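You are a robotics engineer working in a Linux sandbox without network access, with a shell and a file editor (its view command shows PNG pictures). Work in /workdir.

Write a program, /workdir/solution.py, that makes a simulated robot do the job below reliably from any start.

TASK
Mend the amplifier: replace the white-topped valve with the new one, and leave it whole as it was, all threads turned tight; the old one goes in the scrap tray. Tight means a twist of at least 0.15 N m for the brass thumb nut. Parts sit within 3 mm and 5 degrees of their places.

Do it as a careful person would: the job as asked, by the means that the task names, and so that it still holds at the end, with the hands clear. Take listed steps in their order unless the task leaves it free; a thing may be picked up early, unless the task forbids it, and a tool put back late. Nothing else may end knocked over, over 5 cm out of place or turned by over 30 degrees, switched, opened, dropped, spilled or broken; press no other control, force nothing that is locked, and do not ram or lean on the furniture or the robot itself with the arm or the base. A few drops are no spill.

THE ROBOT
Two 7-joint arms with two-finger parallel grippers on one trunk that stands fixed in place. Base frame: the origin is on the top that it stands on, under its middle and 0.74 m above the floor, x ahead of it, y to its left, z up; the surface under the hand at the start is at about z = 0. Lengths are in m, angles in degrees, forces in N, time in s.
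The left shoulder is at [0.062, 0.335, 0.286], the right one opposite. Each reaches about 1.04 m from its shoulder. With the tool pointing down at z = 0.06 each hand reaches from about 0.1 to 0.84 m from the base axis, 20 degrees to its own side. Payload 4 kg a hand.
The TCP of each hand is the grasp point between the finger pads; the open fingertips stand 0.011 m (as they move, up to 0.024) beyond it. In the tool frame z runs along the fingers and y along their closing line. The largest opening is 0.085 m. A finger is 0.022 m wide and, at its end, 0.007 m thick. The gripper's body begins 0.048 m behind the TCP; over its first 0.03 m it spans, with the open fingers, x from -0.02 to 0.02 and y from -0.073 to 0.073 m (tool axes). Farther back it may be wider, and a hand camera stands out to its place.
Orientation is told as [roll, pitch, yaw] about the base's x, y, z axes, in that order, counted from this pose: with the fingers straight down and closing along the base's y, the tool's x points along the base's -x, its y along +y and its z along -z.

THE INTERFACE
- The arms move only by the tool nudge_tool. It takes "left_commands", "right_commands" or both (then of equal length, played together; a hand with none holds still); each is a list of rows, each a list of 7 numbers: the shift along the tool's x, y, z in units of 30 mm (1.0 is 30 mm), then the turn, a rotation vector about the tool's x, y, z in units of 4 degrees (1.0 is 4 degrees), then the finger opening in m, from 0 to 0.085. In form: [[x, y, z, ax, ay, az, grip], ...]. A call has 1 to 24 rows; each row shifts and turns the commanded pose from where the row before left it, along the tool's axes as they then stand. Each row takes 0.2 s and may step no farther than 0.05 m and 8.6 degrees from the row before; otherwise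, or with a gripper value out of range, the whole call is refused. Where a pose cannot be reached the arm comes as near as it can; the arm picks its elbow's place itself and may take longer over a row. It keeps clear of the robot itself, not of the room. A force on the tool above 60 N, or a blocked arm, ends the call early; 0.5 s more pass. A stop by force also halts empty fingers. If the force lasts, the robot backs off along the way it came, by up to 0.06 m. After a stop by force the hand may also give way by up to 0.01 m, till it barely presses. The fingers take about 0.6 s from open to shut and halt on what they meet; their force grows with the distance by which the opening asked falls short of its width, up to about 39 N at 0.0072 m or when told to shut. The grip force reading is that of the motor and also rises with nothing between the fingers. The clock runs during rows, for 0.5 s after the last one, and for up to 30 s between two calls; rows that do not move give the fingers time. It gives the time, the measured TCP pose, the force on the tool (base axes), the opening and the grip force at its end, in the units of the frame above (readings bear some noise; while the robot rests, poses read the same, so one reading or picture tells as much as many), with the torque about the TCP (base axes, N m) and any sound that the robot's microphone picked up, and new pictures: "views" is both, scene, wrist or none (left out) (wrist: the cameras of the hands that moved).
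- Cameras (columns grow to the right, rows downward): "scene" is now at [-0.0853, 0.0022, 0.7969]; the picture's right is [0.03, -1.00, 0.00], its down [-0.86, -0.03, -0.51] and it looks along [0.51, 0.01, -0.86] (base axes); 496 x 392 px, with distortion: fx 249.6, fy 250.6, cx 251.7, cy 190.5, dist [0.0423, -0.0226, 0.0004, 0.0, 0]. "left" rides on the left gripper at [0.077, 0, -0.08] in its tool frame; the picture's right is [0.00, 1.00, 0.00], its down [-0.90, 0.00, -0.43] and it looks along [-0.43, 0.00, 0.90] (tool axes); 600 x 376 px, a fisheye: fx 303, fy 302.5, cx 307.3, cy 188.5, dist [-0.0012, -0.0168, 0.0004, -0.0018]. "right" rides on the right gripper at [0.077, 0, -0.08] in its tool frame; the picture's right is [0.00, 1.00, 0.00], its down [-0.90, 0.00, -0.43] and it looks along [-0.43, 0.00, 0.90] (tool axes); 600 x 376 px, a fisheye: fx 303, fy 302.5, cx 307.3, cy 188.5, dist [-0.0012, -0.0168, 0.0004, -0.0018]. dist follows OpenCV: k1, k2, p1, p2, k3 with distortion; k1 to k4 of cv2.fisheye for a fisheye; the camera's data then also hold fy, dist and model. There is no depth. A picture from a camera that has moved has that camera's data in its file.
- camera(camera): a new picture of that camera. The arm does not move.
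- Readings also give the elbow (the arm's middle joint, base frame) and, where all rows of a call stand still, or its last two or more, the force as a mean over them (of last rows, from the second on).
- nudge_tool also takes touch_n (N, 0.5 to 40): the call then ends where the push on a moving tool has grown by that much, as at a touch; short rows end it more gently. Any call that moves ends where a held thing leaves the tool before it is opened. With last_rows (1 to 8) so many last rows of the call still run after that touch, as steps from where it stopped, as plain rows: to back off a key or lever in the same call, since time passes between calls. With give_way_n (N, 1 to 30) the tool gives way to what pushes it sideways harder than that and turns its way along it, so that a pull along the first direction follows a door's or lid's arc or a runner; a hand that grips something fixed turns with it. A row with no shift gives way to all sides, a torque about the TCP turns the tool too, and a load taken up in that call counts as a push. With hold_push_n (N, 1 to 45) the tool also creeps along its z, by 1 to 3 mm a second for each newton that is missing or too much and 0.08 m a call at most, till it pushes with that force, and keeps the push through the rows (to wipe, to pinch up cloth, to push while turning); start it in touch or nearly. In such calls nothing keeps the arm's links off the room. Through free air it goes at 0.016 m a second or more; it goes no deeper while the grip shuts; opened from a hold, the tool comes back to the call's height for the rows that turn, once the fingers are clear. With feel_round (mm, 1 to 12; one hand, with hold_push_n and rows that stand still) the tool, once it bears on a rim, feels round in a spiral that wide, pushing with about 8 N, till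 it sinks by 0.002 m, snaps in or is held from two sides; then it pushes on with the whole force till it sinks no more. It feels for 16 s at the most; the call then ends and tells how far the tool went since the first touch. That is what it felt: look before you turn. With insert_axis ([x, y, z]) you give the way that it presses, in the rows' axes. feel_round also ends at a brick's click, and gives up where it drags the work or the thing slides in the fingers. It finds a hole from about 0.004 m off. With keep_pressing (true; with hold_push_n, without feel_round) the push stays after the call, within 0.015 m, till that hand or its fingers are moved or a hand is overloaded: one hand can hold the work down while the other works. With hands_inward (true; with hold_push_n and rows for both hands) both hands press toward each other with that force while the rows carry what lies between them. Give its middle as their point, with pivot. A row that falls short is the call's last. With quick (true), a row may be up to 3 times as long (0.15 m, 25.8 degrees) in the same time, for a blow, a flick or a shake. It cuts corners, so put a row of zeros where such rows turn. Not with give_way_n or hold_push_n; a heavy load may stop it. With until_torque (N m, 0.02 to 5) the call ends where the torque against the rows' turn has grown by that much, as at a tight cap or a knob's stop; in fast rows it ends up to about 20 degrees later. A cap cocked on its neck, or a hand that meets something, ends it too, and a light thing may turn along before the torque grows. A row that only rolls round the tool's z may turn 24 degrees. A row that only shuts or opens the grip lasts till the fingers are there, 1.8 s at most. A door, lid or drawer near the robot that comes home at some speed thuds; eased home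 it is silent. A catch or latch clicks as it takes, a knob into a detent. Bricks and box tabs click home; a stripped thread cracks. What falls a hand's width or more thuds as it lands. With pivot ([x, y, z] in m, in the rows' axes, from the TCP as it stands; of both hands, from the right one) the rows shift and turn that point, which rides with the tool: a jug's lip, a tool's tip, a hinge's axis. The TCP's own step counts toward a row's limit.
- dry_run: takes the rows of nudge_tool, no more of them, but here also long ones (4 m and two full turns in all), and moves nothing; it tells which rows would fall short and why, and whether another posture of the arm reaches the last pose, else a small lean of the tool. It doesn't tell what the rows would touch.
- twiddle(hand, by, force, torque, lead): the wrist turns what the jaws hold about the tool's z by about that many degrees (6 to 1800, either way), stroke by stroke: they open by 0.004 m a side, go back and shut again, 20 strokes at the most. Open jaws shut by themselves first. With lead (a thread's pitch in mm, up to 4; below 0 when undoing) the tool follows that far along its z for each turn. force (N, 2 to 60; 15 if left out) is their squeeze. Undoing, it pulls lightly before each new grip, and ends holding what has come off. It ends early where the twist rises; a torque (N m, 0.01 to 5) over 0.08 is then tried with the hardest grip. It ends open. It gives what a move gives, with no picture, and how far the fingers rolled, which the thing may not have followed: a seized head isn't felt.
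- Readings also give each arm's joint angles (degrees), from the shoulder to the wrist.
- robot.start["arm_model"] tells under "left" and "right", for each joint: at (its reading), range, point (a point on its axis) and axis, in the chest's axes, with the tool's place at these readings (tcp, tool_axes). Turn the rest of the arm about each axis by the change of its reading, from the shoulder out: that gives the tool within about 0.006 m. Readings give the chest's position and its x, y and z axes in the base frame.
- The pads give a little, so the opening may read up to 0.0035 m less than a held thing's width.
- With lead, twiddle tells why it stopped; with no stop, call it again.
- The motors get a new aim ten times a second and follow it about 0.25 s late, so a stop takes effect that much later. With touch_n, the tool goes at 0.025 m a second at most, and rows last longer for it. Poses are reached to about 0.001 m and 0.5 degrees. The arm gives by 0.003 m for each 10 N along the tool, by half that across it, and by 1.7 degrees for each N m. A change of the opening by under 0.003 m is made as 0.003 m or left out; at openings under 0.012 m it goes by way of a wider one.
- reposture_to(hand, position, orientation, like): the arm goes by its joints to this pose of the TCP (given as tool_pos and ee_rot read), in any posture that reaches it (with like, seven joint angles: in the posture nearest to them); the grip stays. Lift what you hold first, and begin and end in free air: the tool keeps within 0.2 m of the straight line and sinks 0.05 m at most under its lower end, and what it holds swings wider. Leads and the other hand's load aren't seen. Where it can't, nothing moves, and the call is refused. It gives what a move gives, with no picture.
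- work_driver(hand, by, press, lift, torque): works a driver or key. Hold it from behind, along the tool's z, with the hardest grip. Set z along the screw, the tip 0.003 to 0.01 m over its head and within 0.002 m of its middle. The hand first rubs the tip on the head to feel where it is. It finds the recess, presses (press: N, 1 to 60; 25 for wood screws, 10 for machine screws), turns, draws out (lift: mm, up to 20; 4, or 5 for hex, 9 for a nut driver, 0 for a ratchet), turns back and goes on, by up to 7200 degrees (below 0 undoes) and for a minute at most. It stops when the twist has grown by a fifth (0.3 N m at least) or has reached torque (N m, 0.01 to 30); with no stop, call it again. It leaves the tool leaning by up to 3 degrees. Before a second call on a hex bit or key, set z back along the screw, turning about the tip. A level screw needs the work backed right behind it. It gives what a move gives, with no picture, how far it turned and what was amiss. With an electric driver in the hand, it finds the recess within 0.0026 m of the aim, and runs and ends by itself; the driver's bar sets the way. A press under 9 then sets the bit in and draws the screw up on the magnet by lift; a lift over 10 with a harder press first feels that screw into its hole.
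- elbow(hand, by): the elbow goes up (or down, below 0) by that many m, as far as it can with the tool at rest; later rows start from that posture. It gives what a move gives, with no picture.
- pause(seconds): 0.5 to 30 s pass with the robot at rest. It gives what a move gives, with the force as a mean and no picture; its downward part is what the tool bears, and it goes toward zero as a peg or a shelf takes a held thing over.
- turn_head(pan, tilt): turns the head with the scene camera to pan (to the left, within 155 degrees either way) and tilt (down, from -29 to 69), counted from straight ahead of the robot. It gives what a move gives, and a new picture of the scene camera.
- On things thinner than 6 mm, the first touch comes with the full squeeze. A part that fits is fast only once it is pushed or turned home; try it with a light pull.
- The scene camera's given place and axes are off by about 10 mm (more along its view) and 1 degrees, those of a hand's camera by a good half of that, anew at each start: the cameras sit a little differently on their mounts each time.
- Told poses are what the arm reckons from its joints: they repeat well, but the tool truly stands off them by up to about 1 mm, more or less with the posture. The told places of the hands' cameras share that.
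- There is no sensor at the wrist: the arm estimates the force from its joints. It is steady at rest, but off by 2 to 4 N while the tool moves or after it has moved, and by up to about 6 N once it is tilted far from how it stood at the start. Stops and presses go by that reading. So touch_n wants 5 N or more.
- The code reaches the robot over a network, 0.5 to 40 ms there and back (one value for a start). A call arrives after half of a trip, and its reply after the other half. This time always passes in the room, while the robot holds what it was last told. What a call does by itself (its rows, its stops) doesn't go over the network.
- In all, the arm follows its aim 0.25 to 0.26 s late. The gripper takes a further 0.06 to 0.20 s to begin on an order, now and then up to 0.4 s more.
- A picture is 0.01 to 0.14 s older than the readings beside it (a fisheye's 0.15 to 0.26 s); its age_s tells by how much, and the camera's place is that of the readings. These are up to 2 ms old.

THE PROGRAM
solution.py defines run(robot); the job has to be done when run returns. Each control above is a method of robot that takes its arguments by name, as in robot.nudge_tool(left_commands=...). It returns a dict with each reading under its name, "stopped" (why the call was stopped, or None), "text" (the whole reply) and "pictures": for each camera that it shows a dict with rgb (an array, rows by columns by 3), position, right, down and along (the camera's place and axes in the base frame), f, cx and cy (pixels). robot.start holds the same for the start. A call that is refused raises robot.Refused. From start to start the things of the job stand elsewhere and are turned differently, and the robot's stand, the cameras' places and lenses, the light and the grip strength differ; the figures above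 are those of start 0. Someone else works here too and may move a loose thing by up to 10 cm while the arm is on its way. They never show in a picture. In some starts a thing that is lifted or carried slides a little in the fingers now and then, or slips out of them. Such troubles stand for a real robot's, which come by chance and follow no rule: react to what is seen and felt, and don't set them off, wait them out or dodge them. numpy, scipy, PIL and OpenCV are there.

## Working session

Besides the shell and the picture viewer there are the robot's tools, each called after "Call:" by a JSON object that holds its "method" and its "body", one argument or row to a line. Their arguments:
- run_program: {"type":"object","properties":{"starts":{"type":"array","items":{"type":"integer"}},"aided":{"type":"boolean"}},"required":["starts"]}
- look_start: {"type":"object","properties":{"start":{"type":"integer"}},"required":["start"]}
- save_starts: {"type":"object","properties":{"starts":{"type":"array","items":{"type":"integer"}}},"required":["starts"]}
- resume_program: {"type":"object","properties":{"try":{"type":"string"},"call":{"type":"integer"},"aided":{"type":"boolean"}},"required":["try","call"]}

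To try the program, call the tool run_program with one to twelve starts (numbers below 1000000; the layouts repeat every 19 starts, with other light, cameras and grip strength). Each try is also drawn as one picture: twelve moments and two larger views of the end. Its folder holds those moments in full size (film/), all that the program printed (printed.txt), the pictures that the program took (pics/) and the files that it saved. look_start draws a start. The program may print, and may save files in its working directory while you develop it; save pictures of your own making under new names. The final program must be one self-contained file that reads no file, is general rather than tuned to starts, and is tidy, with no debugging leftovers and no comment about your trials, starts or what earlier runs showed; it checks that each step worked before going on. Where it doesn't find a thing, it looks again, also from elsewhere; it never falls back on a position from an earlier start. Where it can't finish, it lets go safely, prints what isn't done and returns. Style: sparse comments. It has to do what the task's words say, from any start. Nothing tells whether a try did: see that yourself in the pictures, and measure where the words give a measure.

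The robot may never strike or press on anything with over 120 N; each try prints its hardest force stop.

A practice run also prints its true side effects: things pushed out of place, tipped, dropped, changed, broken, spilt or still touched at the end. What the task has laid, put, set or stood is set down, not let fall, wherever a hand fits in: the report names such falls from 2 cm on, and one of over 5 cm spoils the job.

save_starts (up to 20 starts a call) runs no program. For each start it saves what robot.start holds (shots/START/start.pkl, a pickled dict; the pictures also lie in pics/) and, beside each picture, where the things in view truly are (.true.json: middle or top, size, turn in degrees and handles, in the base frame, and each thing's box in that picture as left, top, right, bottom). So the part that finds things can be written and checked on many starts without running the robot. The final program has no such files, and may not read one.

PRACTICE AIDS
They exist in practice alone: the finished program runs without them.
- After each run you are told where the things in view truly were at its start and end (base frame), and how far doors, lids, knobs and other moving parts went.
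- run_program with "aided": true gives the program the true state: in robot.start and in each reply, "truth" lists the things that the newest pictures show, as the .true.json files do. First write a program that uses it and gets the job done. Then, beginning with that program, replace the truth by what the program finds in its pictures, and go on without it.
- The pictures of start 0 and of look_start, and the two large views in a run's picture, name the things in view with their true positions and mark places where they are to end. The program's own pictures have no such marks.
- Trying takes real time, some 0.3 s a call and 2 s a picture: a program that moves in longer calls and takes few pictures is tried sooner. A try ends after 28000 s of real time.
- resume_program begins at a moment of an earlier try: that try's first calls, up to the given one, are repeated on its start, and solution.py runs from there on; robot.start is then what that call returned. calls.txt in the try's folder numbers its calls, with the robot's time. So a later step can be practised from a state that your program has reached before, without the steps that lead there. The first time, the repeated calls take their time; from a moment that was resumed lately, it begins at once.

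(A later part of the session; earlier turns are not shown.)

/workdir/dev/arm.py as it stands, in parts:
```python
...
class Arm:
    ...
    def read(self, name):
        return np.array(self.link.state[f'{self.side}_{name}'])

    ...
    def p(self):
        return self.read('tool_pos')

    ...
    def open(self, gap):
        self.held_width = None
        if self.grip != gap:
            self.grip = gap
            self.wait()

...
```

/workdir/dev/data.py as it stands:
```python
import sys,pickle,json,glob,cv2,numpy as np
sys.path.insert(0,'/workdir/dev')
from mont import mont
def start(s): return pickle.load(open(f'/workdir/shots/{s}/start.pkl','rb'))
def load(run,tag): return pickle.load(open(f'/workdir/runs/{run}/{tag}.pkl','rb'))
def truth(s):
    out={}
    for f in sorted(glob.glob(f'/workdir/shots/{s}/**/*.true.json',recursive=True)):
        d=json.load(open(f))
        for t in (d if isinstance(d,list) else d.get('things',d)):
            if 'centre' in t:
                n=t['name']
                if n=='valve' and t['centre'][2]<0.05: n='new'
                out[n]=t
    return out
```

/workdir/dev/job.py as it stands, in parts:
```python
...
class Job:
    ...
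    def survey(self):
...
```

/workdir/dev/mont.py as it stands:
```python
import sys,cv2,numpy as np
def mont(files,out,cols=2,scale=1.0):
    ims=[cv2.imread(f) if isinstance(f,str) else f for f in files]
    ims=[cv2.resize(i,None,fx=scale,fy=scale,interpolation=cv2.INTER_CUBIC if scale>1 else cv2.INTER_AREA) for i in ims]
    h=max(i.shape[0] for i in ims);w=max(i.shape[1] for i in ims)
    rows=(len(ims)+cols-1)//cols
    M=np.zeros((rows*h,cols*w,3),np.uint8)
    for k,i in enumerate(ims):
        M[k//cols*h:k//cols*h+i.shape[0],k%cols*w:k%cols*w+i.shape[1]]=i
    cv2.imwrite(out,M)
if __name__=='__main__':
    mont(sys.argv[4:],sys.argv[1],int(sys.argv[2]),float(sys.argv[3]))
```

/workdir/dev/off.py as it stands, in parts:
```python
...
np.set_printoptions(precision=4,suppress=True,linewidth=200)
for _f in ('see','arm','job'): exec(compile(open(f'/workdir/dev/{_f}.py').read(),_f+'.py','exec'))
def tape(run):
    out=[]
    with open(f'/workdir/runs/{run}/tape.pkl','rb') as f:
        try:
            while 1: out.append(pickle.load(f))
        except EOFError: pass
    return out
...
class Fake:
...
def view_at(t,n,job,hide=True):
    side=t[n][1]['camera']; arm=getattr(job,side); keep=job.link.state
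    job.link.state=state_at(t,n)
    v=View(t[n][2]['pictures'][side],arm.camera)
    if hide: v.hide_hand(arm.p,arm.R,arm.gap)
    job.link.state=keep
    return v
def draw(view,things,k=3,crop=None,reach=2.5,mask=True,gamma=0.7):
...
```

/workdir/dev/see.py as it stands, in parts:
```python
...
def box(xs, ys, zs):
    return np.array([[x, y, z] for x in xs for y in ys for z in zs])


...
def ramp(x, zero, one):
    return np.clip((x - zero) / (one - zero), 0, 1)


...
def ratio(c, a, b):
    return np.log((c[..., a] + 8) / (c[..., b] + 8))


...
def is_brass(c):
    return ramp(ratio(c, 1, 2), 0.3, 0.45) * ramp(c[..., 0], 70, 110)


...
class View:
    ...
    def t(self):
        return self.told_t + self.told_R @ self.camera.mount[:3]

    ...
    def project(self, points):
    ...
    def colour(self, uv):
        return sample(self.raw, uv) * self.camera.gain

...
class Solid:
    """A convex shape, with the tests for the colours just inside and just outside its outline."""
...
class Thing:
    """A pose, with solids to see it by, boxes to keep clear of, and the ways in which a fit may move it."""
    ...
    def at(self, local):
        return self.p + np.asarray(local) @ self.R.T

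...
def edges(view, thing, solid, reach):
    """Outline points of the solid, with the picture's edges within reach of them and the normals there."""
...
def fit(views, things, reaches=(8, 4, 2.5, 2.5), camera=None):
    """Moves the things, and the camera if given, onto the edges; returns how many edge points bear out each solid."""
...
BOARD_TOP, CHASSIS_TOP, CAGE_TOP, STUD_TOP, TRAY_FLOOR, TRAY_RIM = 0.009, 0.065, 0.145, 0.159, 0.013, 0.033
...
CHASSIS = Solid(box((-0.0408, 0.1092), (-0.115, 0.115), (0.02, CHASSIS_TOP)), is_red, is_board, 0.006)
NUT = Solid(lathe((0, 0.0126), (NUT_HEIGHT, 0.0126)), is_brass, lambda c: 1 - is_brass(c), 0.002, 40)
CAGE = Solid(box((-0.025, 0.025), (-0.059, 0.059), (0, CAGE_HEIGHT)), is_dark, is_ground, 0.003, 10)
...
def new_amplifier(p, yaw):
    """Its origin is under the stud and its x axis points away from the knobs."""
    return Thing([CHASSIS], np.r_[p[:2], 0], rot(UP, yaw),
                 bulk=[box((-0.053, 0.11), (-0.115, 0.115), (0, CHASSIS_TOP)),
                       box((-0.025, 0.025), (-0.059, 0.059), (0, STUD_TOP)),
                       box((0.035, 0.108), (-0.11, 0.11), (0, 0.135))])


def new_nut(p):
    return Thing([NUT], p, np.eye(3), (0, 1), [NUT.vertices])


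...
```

```bash
cd /workdir; sed -n '/^28 /,$p' runs/018_start8/log.txt | grep -v "^    File\|^  File\|^     *[~^a-z]" | cut -c1-200 | tail -64; echo; sed -n '/^74 /,$p' runs/018_start3/log.txt | grep -v "^    File\|^  File\|^     *[~^a-z]" | cut -c1-220
```

```text
        T brass thumb nut [271,40,153] 77.0 0
42 82.7 unscrew_nut.open.wait L1  [271.5,40.3,173.3] [0.2,0.0,-101.8] F[-0.4,0.7,-0.9] g38.0 q[79,18,31,115,-12,50,-119] 
        T valve [155,-219,21] 133.0 78
43 87.9 unscrew_nut.spin L23  [271.6,41.5,172.4] [0.3,-0.1,-6.4] F[0.0,-0.5,1.1] g38.0 q[31,20,-29,114,12,50,120] 
44 88.8 unscrew_nut.shut.wait L1  [271.6,40.1,172.7] [0.1,-0.1,-6.5] F[-1.2,-2.4,-0.8] g25.6 q[31,20,-29,113,12,50,120] 
        T valve [155,-219,21] 132.0 78
        T brass thumb nut [271,40,153] 78.0 0
45 93.9 unscrew_nut.spin L23  [271.4,40.0,173.1] [0.2,-0.1,-102.4] F[-1.6,-5.1,1.1] g25.3 q[77,18,29,115,-11,50,-119] 
        T brass thumb nut [271,40,153] -18.0 0
46 95.2 unscrew_nut.open.wait L1  [271.4,40.0,173.1] [0.2,-0.1,-102.1] F[-1.9,-1.0,-0.4] g38.4 q[77,18,29,115,-11,50,-120] 
        T brass thumb nut [271,40,153] -17.0 0
47 100.4 unscrew_nut.spin L23  [271.2,41.1,172.2] [0.3,0.1,-6.8] F[-0.2,-2.1,0.8] g38.4 q[30,20,-30,113,13,50,120] 
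48 101.1 unscrew_nut.arrive L1  [271.2,41.2,173.3] [-0.2,0.1,-6.2] F[-1.0,-1.0,-1.2] g38.4 q[30,20,-30,114,12,50,120] 
49 102.0 unscrew_nut.shut.wait L1  [270.9,40.2,173.2] [-0.3,0.0,-6.3] F[-1.6,-3.7,-0.1] g25.6 q[30,20,-30,114,12,50,120] 
50 107.1 unscrew_nut.spin L23  [271.5,40.6,173.9] [0.3,-0.4,-102.5] F[-1.0,-4.6,1.3] g25.6 q[75,17,27,115,-10,49,-120] 
        T brass thumb nut [271,40,154] -113.0 0
51 108.2 unscrew_nut.open.wait L1  [271.3,41.6,172.7] [0.2,0.1,-102.0] F[0.5,-2.0,0.3] g37.6 q[75,17,27,115,-10,50,-121] 
52 113.3 unscrew_nut.spin L23  [271.1,41.8,173.2] [-0.4,-0.3,-6.1] F[-1.1,-1.7,-0.8] g37.6 q[30,19,-30,114,12,49,120] 
53 114.1 unscrew_nut.arrive L1  [270.8,40.9,174.2] [0.1,0.2,-6.6] F[0.5,-0.7,0.1] g37.6 q[30,20,-30,113,12,50,120] 
54 115.2 unscrew_nut.shut.wait L1  [271.1,40.3,174.3] [0.2,0.2,-6.6] F[0.6,-3.2,-0.9] g25.6 q[30,20,-30,113,13,51,120] 
        T brass thumb nut [271,40,154] -112.0 0
55 120.3 unscrew_nut.spin L23  [271.6,40.7,174.8] [0.0,0.1,-102.5] F[-1.6,-2.1,2.5] g25.6 q[75,17,27,115,-10,50,-120] 
        T brass thumb nut [271,40,154] 151.0 0
56 121.4 unscrew_nut.open.wait L1  [271.3,40.9,174.4] [-0.1,0.2,-102.7] F[-1.0,-1.2,-0.4] g37.6 q[75,17,27,115,-10,50,-120] 
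        T brass thumb nut [271,40,154] 152.0 0
57 126.5 unscrew_nut.spin L23  [271.5,40.5,174.0] [0.0,0.0,-6.7] F[-1.1,-1.4,0.3] g37.6 q[31,19,-30,113,12,50,120] 
58 127.2 unscrew_nut.arrive L1  [271.3,40.8,174.0] [0.1,0.0,-6.5] F[-0.7,-2.3,-0.4] g37.6 q[31,19,-29,113,12,50,120] 
59 128.4 unscrew_nut.shut.wait L1  [270.1,40.4,174.1] [-0.2,-0.1,-6.5] F[-1.7,-3.2,-0.7] g25.6 q[31,19,-30,114,12,50,120] 
60 133.5 unscrew_nut.spin L23  [271.5,41.3,174.7] [0.0,0.2,-102.6] F[2.0,-2.4,-0.2] g25.6 q[75,17,27,115,-10,50,-120] 
        T brass thumb nut [271,40,155] 54.0 0
61 134.4 unscrew_nut.open.wait L1  [270.8,41.3,174.4] [-0.5,0.1,-102.6] F[-0.4,-0.4,-0.8] g38.4 q[75,18,27,115,-10,51,-120] 
        T brass thumb nut [271,40,155] 55.0 0
62 139.5 unscrew_nut.spin L23  [271.0,41.2,174.5] [0.2,0.1,-6.8] F[-0.3,-0.7,-1.4] g38.4 q[31,19,-29,113,12,50,120] 
63 140.4 unscrew_nut.shut.wait L1  [270.9,40.3,174.6] [0.0,0.0,-6.8] F[-1.6,-3.3,-1.0] g25.3 q[31,19,-29,113,12,50,120] 
        T brass thumb nut [271,40,155] 54.0 0
64 145.6 unscrew_nut.spin L23  [271.5,40.7,175.3] [0.2,0.1,-102.6] F[0.8,-3.3,0.9] g24.9 q[76,17,28,115,-10,50,-120] 
        T black valve cage [271,41,105] -90.0 0
        T good [271,75,97] -90.0 0
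        T brass thumb nut [271,41,156] -42.0 0
        T white-topped valve [271,7,97] -90.0 0
        T valve amplifier [299,41,84] -90.0 0
65 146.7 unscrew_nut.open.wait L1  [270.4,41.9,174.3] [-0.3,0.0,-102.6] F[0.1,-0.9,-0.5] g38.0 q[75,17,28,115,-11,50,-119] 
        T brass thumb nut [271,41,156] -41.0 0
66 151.8 unscrew_nut.spin L23  [271.2,41.9,174.8] [0.1,0.3,-6.7] F[-0.9,-2.1,-1.1] g38.0 q[31,19,-28,113,11,50,121] 
67 152.5 unscrew_nut.arrive L1  [271.1,40.7,174.6] [0.2,-0.2,-6.6] F[-1.2,-0.9,-1.3] g38.0 q[32,19,-28,113,12,50,120] 
68 153.2 unscrew_nut.arrive L1  [270.1,41.6,176.0] [0.1,0.2,-6.6] F[-1.7,-0.4,-0.4] g38.0 q[32,19,-28,113,11,51,121] 
69 153.9 unscrew_nut.arrive L1  [271.4,40.7,175.8] [-0.3,-0.1,-6.6] F[-0.7,-1.5,-1.2] g38.0 q[31,19,-28,114,11,50,121] 
70 155.1 unscrew_nut.shut.wait L1  [271.4,40.5,175.7] [-0.3,-0.1,-6.6] F[-0.4,-1.6,-1.1] g25.3 q[31,19,-28,114,11,50,121] 
71 160.2 unscrew_nut.spin L23  [271.3,40.5,176.3] [0.3,-0.5,-102.3] F[-0.5,-4.6,-0.6] g25.3 q[76,17,28,115,-11,50,-120] 
        T brass thumb nut [271,41,156] -136.0 0
72 161.1 unscrew_nut.open.wait L1  [271.5,40.8,176.1] [0.2,-0.1,-102.4] F[-1.8,-1.7,-0.7] g38.4 q[76,17,28,115,-10,50,-120] 
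73 166.2 unscrew_nut.spin L23  [271.4,40.7,175.9] [-0.4,0.0,-6.6] F[-1.5,0.0,-1.7] g38.4 q[30,19,-30,114,12,50,120] 
74 167.3 unscrew_nut.shut.wait L1  [271.4,40.6,175.9] [-0.4,0.0,-6.5] F[-1.4,-0.5,-2.0] g25.6 q[30,19,-30,114,12,50,120] 
75 168.0 unscrew_nut L1  [271.4,40.6,175.9] [-0.4,0.0,-6.5] F[-1.2,-2.9,-2.0] g25.6 q[30,19,-30,114,12,50,120] 
76 173.2 unscrew_nut.spin L23  [271.4,40.7,176.7] [0.3,0.0,-102.7] F[-0.1,-2.0,-0.2] g25.6 q[75,17,26,115,-10,50,-121] 
        T brass thumb nut [271,41,157] 128.0 1
77 175.5 unscrew_nut.feel L9 {'touch_n': 7} [271.4,40.7,184.3] [0.3,0.0,-102.6] F[0.3,-0.9,-2.4] g25.6 q[75,16,27,114,-9,51,-121] 
        T brass thumb nut [271,41,165] 128.0 1
78 176.9 unscrew_nut.move L4  [271.3,41.0,205.6] [0.3,0.0,-102.6] F[0.2,0.1,-1.9] g0.0 q[76,14,27,112,-8,55,-123] stopped in row 4 (left hand): the held thing left the tool; the commanded pose is now 
        T brass thumb nut [271,41,156] 134.0 0
Traceback (most recent call last):
<run_path>.Trouble: the left hand lost what it held

cpu 1.917055737

74 168.2 unscrew_nut.spin L23  [222.0,-9.4,175.8] [0.0,0.2,-17.3] F[0.7,0.2,0.1] g37.9 q[33,24,-42,110,20,54,113] 
75 168.9 unscrew_nut.arrive L1  [221.9,-9.1,176.4] [0.0,-0.2,-16.4] F[-0.2,1.1,-0.4] g37.9 q[33,24,-42,110,20,53,112] 
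76 169.6 unscrew_nut.arrive L1  [221.9,-10.4,175.7] [0.0,-0.1,-17.0] F[-1.1,0.4,-0.2] g37.9 q[33,24,-42,110,20,53,112] 
77 170.3 unscrew_nut.arrive L1  [222.0,-10.2,176.7] [0.0,0.2,-17.0] F[-1.0,0.7,0.9] g37.9 q[33,24,-42,110,20,54,112] 
78 171.2 unscrew_nut.shut.wait L1  [222.3,-10.2,176.4] [0.0,0.3,-16.5] F[0.3,-0.6,0.9] g25.2 q[33,24,-42,110,20,54,112] 
79 172.7 unscrew_nut L1  [222.4,-10.1,176.4] [0.0,0.3,-16.5] F[0.4,-1.3,-2.2] g25.2 q[33,24,-42,110,20,54,112] 
80 177.8 unscrew_nut.spin L23  [221.9,-10.2,179.2] [-0.3,-0.1,-112.7] F[-1.3,-0.5,-0.6] g25.2 q[78,18,18,111,-7,52,-124] 
        T brass thumb nut [222,-10,159] 124.0 1
81 180.8 unscrew_nut.feel L9 {'touch_n': 7} [222.6,-9.3,186.1] [-0.3,-0.1,-112.6] F[0.3,-0.2,-0.1] g25.2 q[78,18,18,110,-7,53,-124] 
        T brass thumb nut [223,-9,166] 124.0 1
82 182.1 unscrew_nut.move L4  [222.3,-9.9,206.4] [-0.2,-0.1,-112.6] F[0.3,0.6,-1.6] g25.2 q[78,16,18,108,-6,57,-125] 
        T brass thumb nut [222,-9,186] 124.0 0
83 182.8 look_down.cross.rise.move L1  [222.5,-9.7,210.5] [-0.2,-0.2,-112.6] F[-0.9,0.1,-0.6] g25.2 q[78,16,18,108,-6,57,-125] 
        T brass thumb nut [222,-9,190] 124.0 0
84 186.9 free_spot.look_down.cross.travel L18  [295.9,-209.5,240.6] [0.2,-0.3,113.5] F[-0.5,-0.4,-0.6] g25.2 q[61,42,-11,57,7,82,-4] 
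        T brass thumb nut [296,-210,220] -10.0 0
85  unscrew_nut.free_spot.look_down.look L 
86 187.8 unscrew_nut.set_down.cross.travel L1  [295.4,-202.0,210.9] [0.2,-0.2,113.7] F[0.1,-0.2,0.5] g25.2 q[61,42,-11,63,7,76,-4] 
        T brass thumb nut [295,-203,191] -10.0 0
87 189.1 unscrew_nut.set_down.cross.travel L4  [294.3,-202.1,75.8] [0.2,-0.1,113.6] F[-0.6,0.4,0.1] g25.2 q[61,50,-10,74,9,57,-6] 
        T brass thumb nut [294,-203,56] -10.0 0
88 191.0 unscrew_nut.set_down.feel L7 {'touch_n': 7} [294.6,-201.7,41.3] [0.2,-0.2,113.6] F[1.0,0.0,0.8] g25.2 q[61,53,-10,75,9,53,-6] 
        T brass thumb nut [295,-202,21] -10.0 0
89 193.1 unscrew_nut.set_down.feel L14 {'touch_n': 7} [294.8,-201.7,35.7] [0.3,-0.2,113.7] F[-0.1,0.3,1.8] g25.2 q[61,54,-10,75,9,52,-6] stopped in row 8 (left hand): the force on the tool changed by as much as was asked
        T brass thumb nut [295,-202,16] -9.0 0
90 194.5 unscrew_nut.set_down.feel L11 {'touch_n': 7} [294.7,-201.7,35.7] [0.3,-0.2,113.7] F[-0.1,0.1,1.8] g25.2 q[61,53,-10,75,9,52,-6] stopped in row 5 (left hand): the force on the tool changed by as much as was asked
91 195.4 unscrew_nut.set_down.open.wait L1  [294.7,-201.7,35.6] [0.3,-0.2,113.7] F[0.1,-0.3,1.2] g39.1 q[61,53,-10,75,9,52,-6] 
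92 196.5 unscrew_nut.set_down.move L3  [294.6,-201.4,85.8] [0.3,-0.1,113.7] F[0.3,-0.4,0.3] g39.1 q[61,49,-10,73,9,58,-6] 
93 198.2 look_down.cross.rise.move L5  [294.5,-201.5,211.0] [0.3,-0.1,113.7] F[-1.1,-0.4,-0.7] g39.1 q[60,42,-11,63,7,75,-4] 
94 200.8 free_spot.look_down.cross.travel L10  [297.2,190.8,239.7] [0.2,0.1,148.6] F[-1.1,-0.9,0.2] g39.1 q[31,0,1,120,-0,60,2] 
95  lift_cage_off.free_spot.look_down.look L 
96 203.1 lift_cage_off.sight_amplifier.cross.travel L8  [221.9,-9.7,210.5] [0.0,-0.3,89.0] F[0.3,0.0,0.7] g39.1 q[52,17,-16,107,6,58,21] 
97 203.8 lift_cage_off.sight_amplifier.cross.travel L1  [221.8,-9.8,210.3] [0.0,-0.2,89.1] F[0.3,-0.3,1.1] g39.1 q[52,17,-16,107,6,57,21] 
98  lift_cage_off.sight_amplifier.look L 
99 204.7 lift_cage_off.open.wait L1  [221.8,-9.8,210.3] [0.0,-0.2,89.1] F[0.2,-0.2,1.2] g68.4 q[52,17,-16,107,6,57,21] 
100 205.4 lift_cage_off.move L1  [221.2,-9.8,191.3] [0.0,-0.2,89.0] F[0.1,-0.4,1.5] g67.9 q[52,18,-16,109,6,54,20] 
101 207.9 lift_cage_off.feel L10 {'touch_n': 7} [221.5,-9.3,146.2] [0.0,-0.3,89.1] F[-0.3,0.0,0.6] g67.9 q[53,22,-15,113,8,46,18] 
102 209.9 lift_cage_off.shut.wait L1  [221.3,-9.4,146.5] [0.1,0.0,89.3] F[-0.4,0.7,1.2] g49.9 q[53,22,-15,113,8,46,18] 
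103 211.2 lift_cage_off.move L4  [221.7,-9.5,166.6] [0.1,0.0,89.4] F[0.2,-0.3,-1.3] g49.9 q[52,20,-16,111,7,49,19] 
        T black valve cage [222,-10,125] -90.0 0
104 212.5 lift_cage_off.move L8  [221.5,-9.2,220.9] [0.0,0.2,89.4] F[-0.4,0.8,0.0] g0.0 q[51,16,-17,106,5,59,21] stopped in row 5 (left hand): the held thing left the tool; the commanded pose is now the measured one
        T black valve cage [221,-10,105] -90.0 0
Traceback (most recent call last):
<run_path>.Trouble: the left hand lost what it held

cpu 2.192541729
```

```bash
cd /workdir; sed -i 's/^for _f in/note=print\nfor _f in/' dev/off.py; cat > /tmp/a.py <<'E'
exec(open('/workdir/dev/off.py').read())
ims=[]
for s in (0,1,3,8):
    f=Fake(f'018_start{s}'); j=Job(f); j.survey()
    n=[i for i in range(28,36) if f.t[i][0]=='camera'][0]
    v=view_at(f.t,n,j); a=j.amp.p.copy()
    print(fit([v],[j.amp]).values(),j.amp.p-a,j.nut_on_stud.p-j.amp.p)
    nut=new_nut(j.amp.at([0,0,CAGE_TOP])); print(fit([v],[nut]).values(),nut.p-j.amp.p)
    ims.append(draw(v,[j.amp,nut],1,gamma=1))
mont(ims,'/workdir/v/a.png',2)
E
python /tmp/a.py
```

```text
Traceback (most recent call last):
  File "/tmp/a.py", line 5, in <module>
    n=[i for i in range(28,36) if f.t[i][0]=='camera'][0]
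                                  ~~~^^^
IndexError: list index out of range
```

View /workdir/v/a.png

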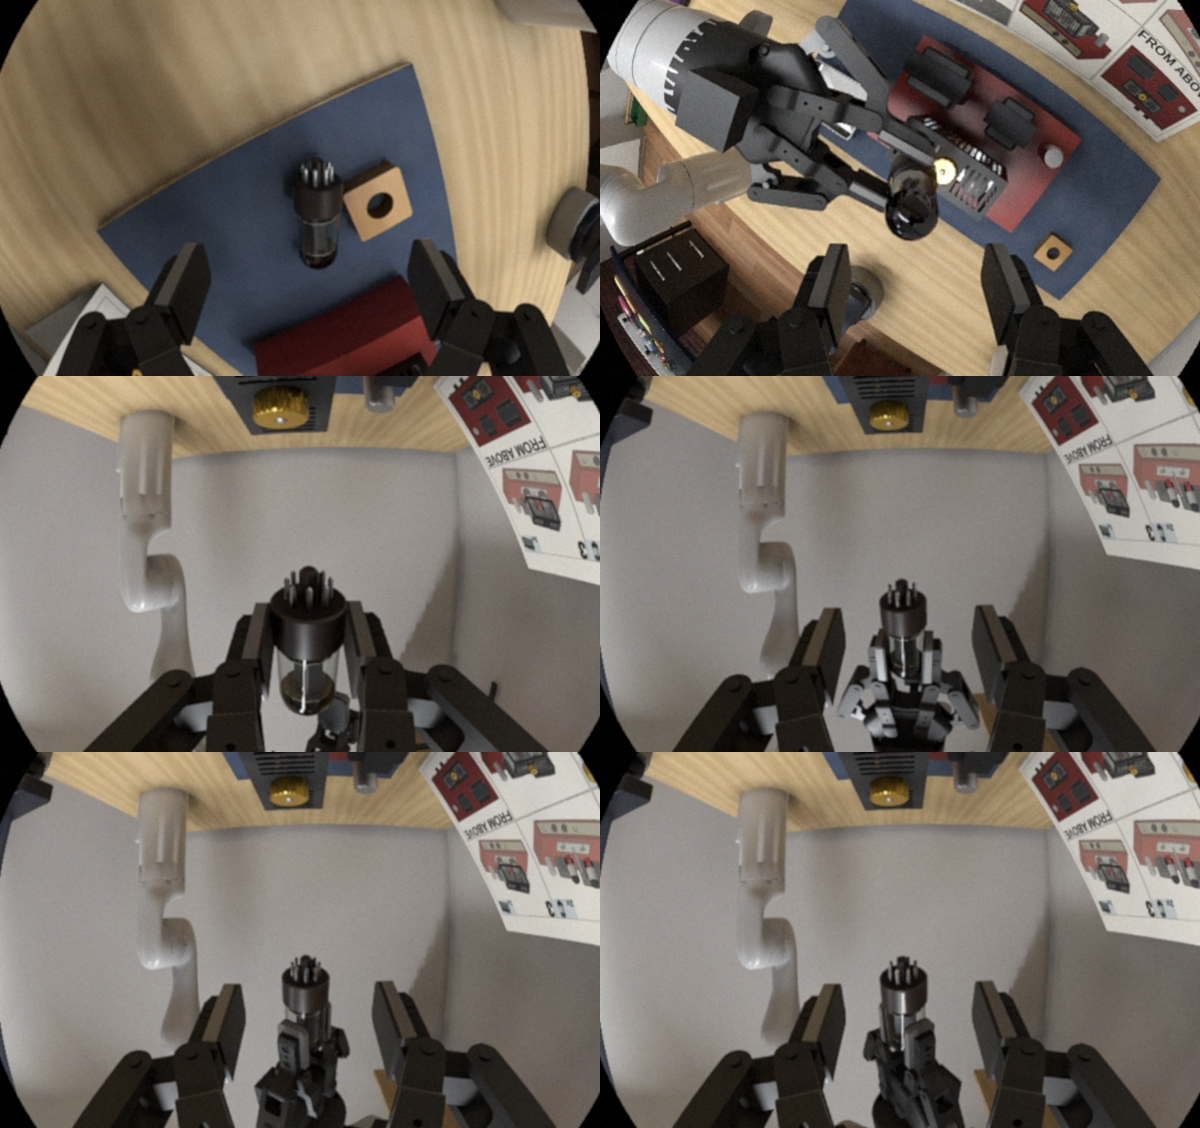

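```bash
cd /workdir; sed -i 's/range(28,36)/range(28,min(36,len(f.t)))/' /tmp/a.py; python /tmp/a.py
```

```text
dict_values([34]) [-0.0008  0.0003  0.    ] [ 0.0002 -0.0005  0.145 ]
dict_values([5]) [ 0.0048 -0.0017  0.145 ]
dict_values([30]) [-0.0007 -0.0001  0.    ] [-0.0006 -0.      0.145 ]
dict_values([6]) [ 0.0065 -0.002   0.145 ]
dict_values([32]) [0.001  0.0005 0.    ] [-0.0012 -0.0002  0.145 ]
dict_values([20]) [-0.0004 -0.0009  0.145 ]
dict_values([29]) [-0.0011  0.0011  0.    ] [ 0.0006 -0.0004  0.145 ]
dict_values([26]) [ 0.0011 -0.001   0.145 ]
```

View /workdir/v/a.png

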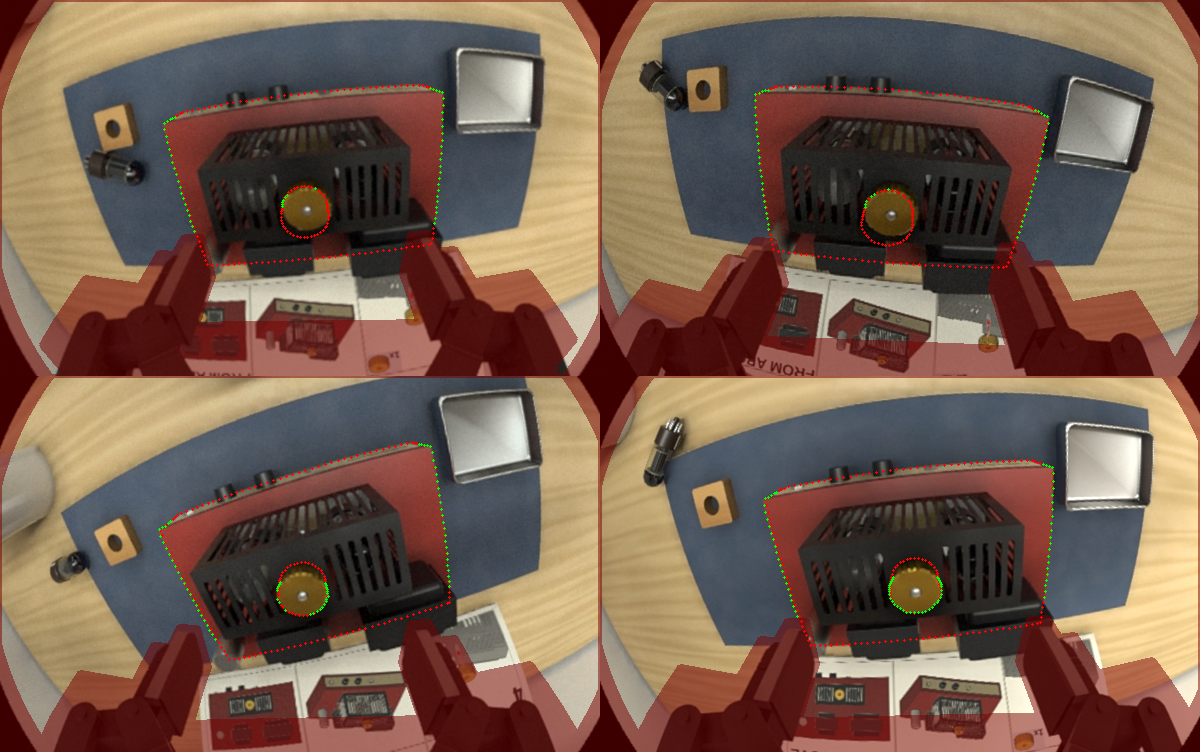

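```bash
cd /workdir; cat > /tmp/a.py <<'E'
exec(open('/workdir/dev/off.py').read())
f=Fake('018_start0'); j=Job(f); j.survey()
v=view_at(f.t,31,j); print((v.raw*v.camera.gain)[205:240:3,306].round())
ims=[]
for n in (19,21,23,25,27,31):
    v=view_at(f.t,n,j); print(n,v.t-j.amp.p)
    s=np.linspace(-0.125,0.125,1000); z=np.linspace(0.075,0,300)
    g=np.stack([np.full((300,1000),-0.0408),np.tile(s,(300,1)),np.tile(z[:,None],(1,1000))],-1)
    if (v.t-j.amp.p)[0]<-0.05: ims.append(np.clip(v.colour(v.project(j.amp.at(g)))*1.5,0,255).astype(np.uint8)[...,::-1].copy())
t=tape('017_start0'); f=Fake('017_start0')
mont(ims,'/workdir/v/a.png',1)
E
python /tmp/a.py
```

```text
[[100.  83.  50.]
 [195. 191. 179.]
 [131. 126. 116.]
 [101.  87.  69.]
 [ 97.  71.  22.]
 [ 96.  69.  19.]
 [ 89.  62.  15.]
 [ 90.  63.  16.]
 [ 70.  50.  20.]
 [ 20.  19.  10.]
 [ 13.  10.   9.]
 [ 11.  10.   7.]]
19 [ 0.0512 -0.0631  0.3656]
21 [-0.079   0.0071  0.3063]
23 [-0.0034 -0.0319  0.3669]
25 [ 0.0801 -0.0147  0.3062]
27 [0.0213 0.0262 0.3666]
31 [-0.0803  0.0082  0.2953]
```

View /workdir/v/a.png

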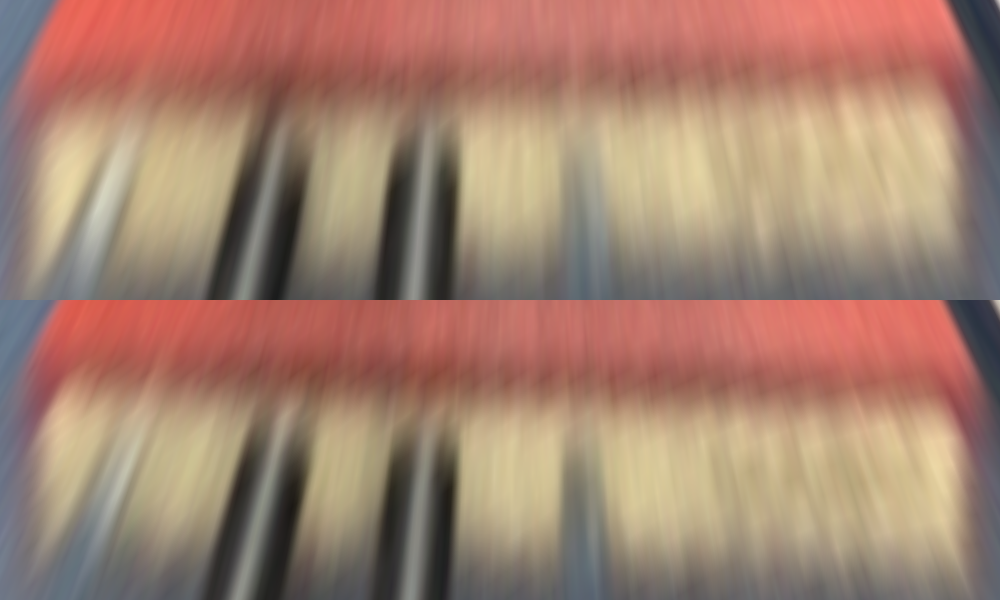

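View /workdir/runs/018_start3/film.png

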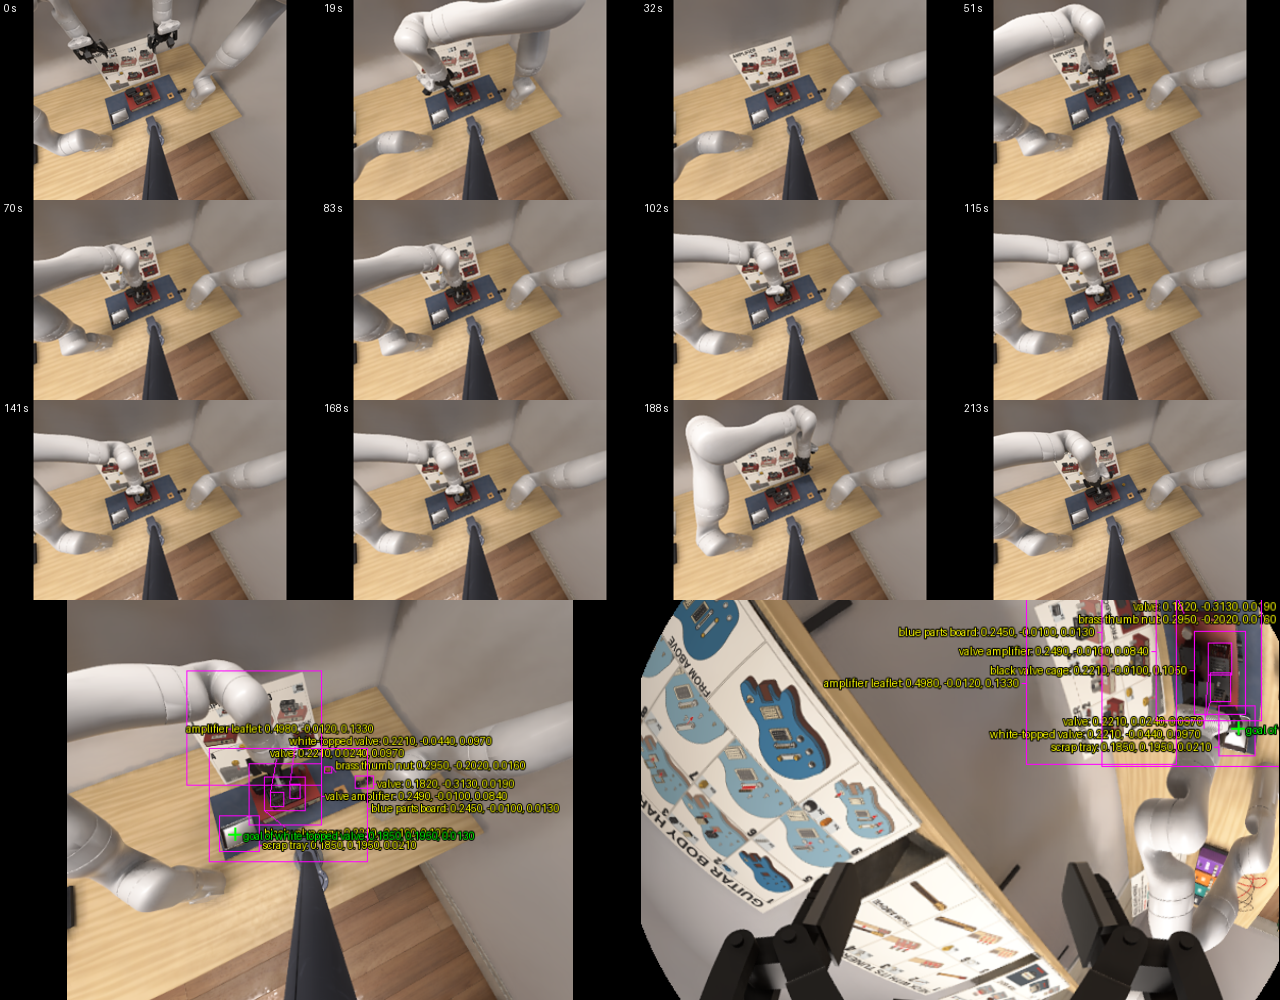

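```bash
cd /workdir; python - <<'E'
s=open('dev/see.py').read()
s=s.replace("ramp(ratio(c, 1, 2), 0.3, 0.45) * ramp(c[..., 0], 70, 110)","ramp(ratio(c, 1, 2), 0.38, 0.52) * ramp(c[..., 0], 25, 45)")
s=s.replace("NUT = Solid(","PANEL = Solid(box((-0.0408, -0.02), (-0.105, 0.105), (0.056,)), is_red, is_wood, 0.008)\nNUT = Solid(",1)
s=s.replace("Thing([CHASSIS], np.r_","Thing([CHASSIS, PANEL], np.r_")
s=s.replace("lambda c: 1 - is_brass(c), 0.002, 40)","lambda c: 1 - is_brass(c), 0.002, 20)")
open('dev/see.py','w').write(s)
E
cat > /tmp/a.py <<'E'
exec(open('/workdir/dev/off.py').read())
from data import truth
ims=[]
for s in (0,1,3,8):
    f=Fake(f'018_start{s}'); j=Job(f); j.survey(); S=np.array(truth(s)['brass thumb nut']['centre'])*[1,1,0]
    print(s,'amp',(j.amp.p-S)*1000,round(j.amp.yaw,2),'nut',(j.nut_on_stud.p-S)[:2]*1000,j.left.camera.mount*1000)
    for n in [19,21,23,25,27]+[i for i in range(28,min(110,len(f.t))) if f.t[i][0]=='camera']:
        v=view_at(f.t,n,j); amp=copy.copy(j.amp)
        a=fit([v],[amp]); nut=new_nut(amp.at([0,0,CAGE_TOP])); b=fit([v],[nut])
        print('   ',n,list(a.values()),(amp.p-S)[:2]*1000,round(amp.yaw,2),list(b.values()),(nut.p-S)[:2]*1000)
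        if n in (25,31,98): ims.append(draw(v,[amp,nut],2,(nut.p-[0,0,0.05],130),gamma=1))
mont(ims,'/workdir/v/a.png',3,0.8)
E
python /tmp/a.py
```

```text
0 amp [ 0.4062 -0.2133  0.    ] -0.0 nut [ 0.1461 -0.2003] [ 0.6766 -0.4497 -6.0007 -8.603  -0.7834 17.9004]
    19 [66, 0] [ 0.6311 -0.1862] -0.2 [7] [0.4571 0.1416]
    21 [45, 21] [-0.0544 -0.2048] -0.15 [30] [ 0.2966 -0.2243]
    23 [43, 0] [0.3124 2.5419] 0.37 [21] [0.1569 0.5973]
    25 [45, 0] [ 0.5039 -1.2367] -0.02 [26] [ 0.1957 -0.6847]
    27 [50, 0] [-0.0243 -0.3518] 0.35 [26] [0.2003 0.6449]
    31 [49, 22] [-0.096  -0.0964] 0.19 [29] [0.1037 0.1209]
1 amp [1.2653 0.5711 0.    ] 0.58 nut [0.0338 0.3623] [  6.9655  -1.9044   5.5434 -10.169    6.504   -8.7175]
    19 [72, 0] [1.8302 0.6108] 0.66 [14] [1.2029 1.3962]
    21 [50, 9] [0.8502 1.0865] -0.13 [34] [0.0744 0.3636]
    23 [33, 0] [0.7206 2.7742] 0.79 [2] [3.0459 4.9706]
    25 [39, 0] [ 0.6342 -1.6373] 1.18 [24] [0.0019 0.013 ]
    27 [48, 0] [0.6938 0.0577] 1.05 [26] [-0.7408  0.959 ]
    31 [30, 20] [0.1246 0.3215] 0.51 [24] [1.1278 0.4549]
3 amp [ 0.2279 -0.0427  0.    ] -0.11 nut [ 0.3788 -0.3724] [ 1.4434 -5.8418 -3.1113 -9.8037  8.5415 18.708 ]
    19 [47, 0] [ 1.36   -1.7411] -0.03 [9] [ 1.3156 -1.1514]
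    21 [32, 17] [0.3763 0.4711] -0.87 [26] [ 0.5972 -0.6884]
    23 [49, 0] [0.2036 1.9769] -0.22 [24] [0.0112 0.0469]
    25 [55, 0] [ 0.1557 -1.0723] 0.07 [25] [ 0.4496 -0.7671]
    27 [62, 0] [-0.0985  0.0899] 0.06 [21] [-0.2797  0.8958]
    31 [31, 19] [0.1281 0.4243] -0.4 [28] [ 0.2185 -0.5582]
    85 [43, 0] [ 5.3929 -0.8247] -0.92 [0] [ 5.3929 -0.8247]
    95 [46, 0] [-0.1721  2.1484] 0.13 [0] [-0.1721  2.1484]
    98 [54, 0] [ 0.7108 -0.0552] -0.3 [0] [ 0.7108 -0.0552]
8 amp [1.0993 0.192  0.    ] -0.01 nut [0.679  0.8738] [-4.598  -2.0214  2.3577 -5.9705 -1.1098  5.1416]
    19 [74, 0] [ 0.942  -0.3093] 0.28 [12] [0.3375 0.1191]
    21 [40, 19] [0.0972 0.5324] -0.91 [28] [0.7084 0.8418]
    23 [39, 0] [1.1183 2.1808] 0.74 [22] [0.717  1.0945]
    25 [52, 0] [1.0485 0.4506] -0.21 [29] [0.6665 0.7617]
    27 [49, 0] [0.9766 0.0247] 0.09 [26] [0.6813 0.9659]
    31 [28, 22] [0.0251 1.032 ] -0.14 [27] [1.2058 0.223 ]
```

View /workdir/v/a.png

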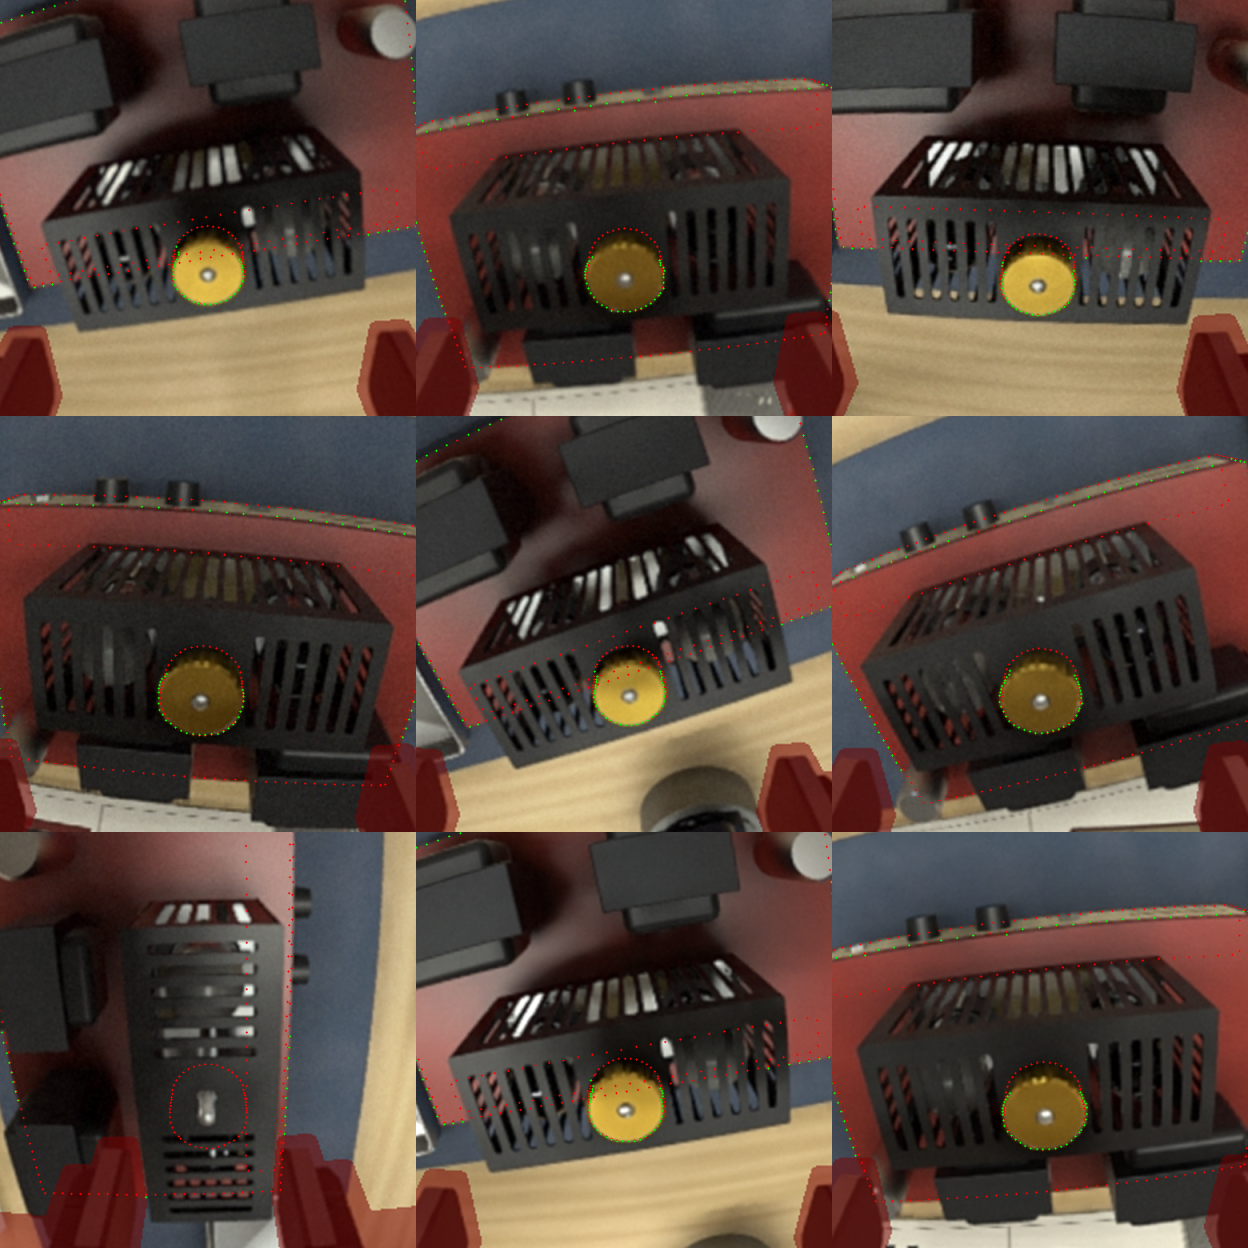

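```bash
cd /workdir; cat > /tmp/a.py <<'E'
exec(open('/workdir/dev/off.py').read())
from data import truth
ims=[]
for s in (0,8):
    f=Fake(f'018_start{s}'); j=Job(f); j.survey()
    for n in (23,27):
        v=view_at(f.t,n,j)
        ims.append(draw(v,[j.amp,j.board],2,gamma=1,reach=5))
mont(ims,'/workdir/v/a.png',2,0.7)
# residual per chassis side, in mm
for s in (0,1,3,8):
    f=Fake(f'018_start{s}'); j=Job(f); j.survey()
    for n in (19,21,23,25,27):
        v=view_at(f.t,n,j); loc,uv,nr=edges(v,j.amp,CHASSIS,5); out=[]
        for name,m,d in (('-y',loc[:,1]<-0.1149,-Y),('+y',loc[:,1]>0.1149,Y),('-x',loc[:,0]<-0.0407,-X),('+x',loc[:,0]>0.1091,X)):
            if m.sum()<3: out.append(f'{name} -'); continue
            a=v.project(j.amp.at(loc[m])); b=v.project(j.amp.at(loc[m]+0.001*d))
            r=np.sum((uv[m]-a)*nr[m],1)/np.sum((b-a)*nr[m],1)
            out.append(f'{name} n{m.sum()} z{np.median(loc[m,2]):.2f} {np.median(r):+.1f}')
        print(s,n,(v.t-j.amp.p).round(2),out)
E
python /tmp/a.py
```

```text
0 19 [ 0.05 -0.06  0.37] ['-y n17 z0.07 +0.3', '+y n15 z0.07 +1.2', '-x n9 z0.07 +0.4', '+x n30 z0.07 +0.2']
0 21 [-0.08  0.01  0.31] ['-y n24 z0.07 +0.8', '+y n24 z0.07 +0.7', '-x n10 z0.05 +0.1', '+x -']
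0 23 [-0.   -0.03  0.37] ['-y -', '+y n17 z0.07 +2.8', '-x n7 z0.07 +1.0', '+x n16 z0.07 +0.3']
0 25 [ 0.08 -0.01  0.31] ['-y n21 z0.07 +1.2', '+y n15 z0.07 +0.9', '-x n9 z0.07 +1.2', '+x n26 z0.07 +0.2']
0 27 [0.02 0.03 0.37] ['-y n21 z0.07 +0.1', '+y -', '-x n5 z0.07 +0.3', '+x n23 z0.07 -0.0']
1 19 [ 0.05 -0.06  0.35] ['-y n18 z0.07 +0.1', '+y n13 z0.07 +1.0', '-x n11 z0.07 -0.4', '+x n31 z0.07 +0.6']
1 21 [-0.07  0.    0.3 ] ['-y n28 z0.07 +0.4', '+y n24 z0.07 +0.4', '-x n12 z0.04 +1.7', '+x -']
1 23 [ 0.02 -0.02  0.36] ['-y -', '+y n17 z0.07 +2.3', '-x n6 z0.07 +1.5', '+x n11 z0.07 -0.4']
1 25 [0.09 0.   0.29] ['-y n20 z0.07 +2.1', '+y n15 z0.07 -0.0', '-x n10 z0.07 +2.0', '+x n17 z0.07 -1.2']
1 27 [0.02 0.03 0.36] ['-y n20 z0.07 +0.4', '+y -', '-x n4 z0.07 +0.8', '+x n25 z0.07 -0.1']
3 19 [ 0.04 -0.08  0.36] ['-y n16 z0.07 +1.8', '+y n10 z0.07 +0.1', '-x n5 z0.07 -0.6', '+x n25 z0.07 +1.2']
3 21 [-0.07  0.03  0.3 ] ['-y n26 z0.07 +1.5', '+y n27 z0.07 +0.3', '-x n11 z0.05 +0.4', '+x -']
3 23 [-0.02 -0.03  0.36] ['-y n3 z0.07 -0.4', '+y n18 z0.07 +2.0', '-x n14 z0.07 +0.1', '+x n18 z0.07 -0.0']
3 25 [ 0.08 -0.02  0.3 ] ['-y n19 z0.07 +1.1', '+y n15 z0.07 +0.2', '-x n11 z0.07 +0.3', '+x n25 z0.07 -0.0']
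3 27 [0.04 0.03 0.36] ['-y n21 z0.07 -0.1', '+y n5 z0.07 +0.5', '-x n11 z0.07 +0.8', '+x n25 z0.07 -0.1']
8 19 [ 0.05 -0.06  0.36] ['-y n17 z0.07 +0.6', '+y n12 z0.07 +0.5', '-x n11 z0.07 -0.0', '+x n33 z0.07 -0.3']
8 21 [-0.08  0.    0.3 ] ['-y n25 z0.07 +1.0', '+y n25 z0.07 +0.5', '-x n9 z0.05 +2.1', '+x -']
8 23 [-0.   -0.03  0.36] ['-y -', '+y n16 z0.07 +2.1', '-x n8 z0.07 +1.6', '+x n16 z0.07 +0.7']
8 25 [ 0.08 -0.01  0.3 ] ['-y n20 z0.07 +0.0', '+y n15 z0.07 +2.1', '-x n10 z0.07 +1.1', '+x n26 z0.07 +0.2']
8 27 [0.02 0.02 0.36] ['-y n21 z0.07 +0.2', '+y -', '-x n9 z0.07 +0.7', '+x n19 z0.07 +0.1']
```

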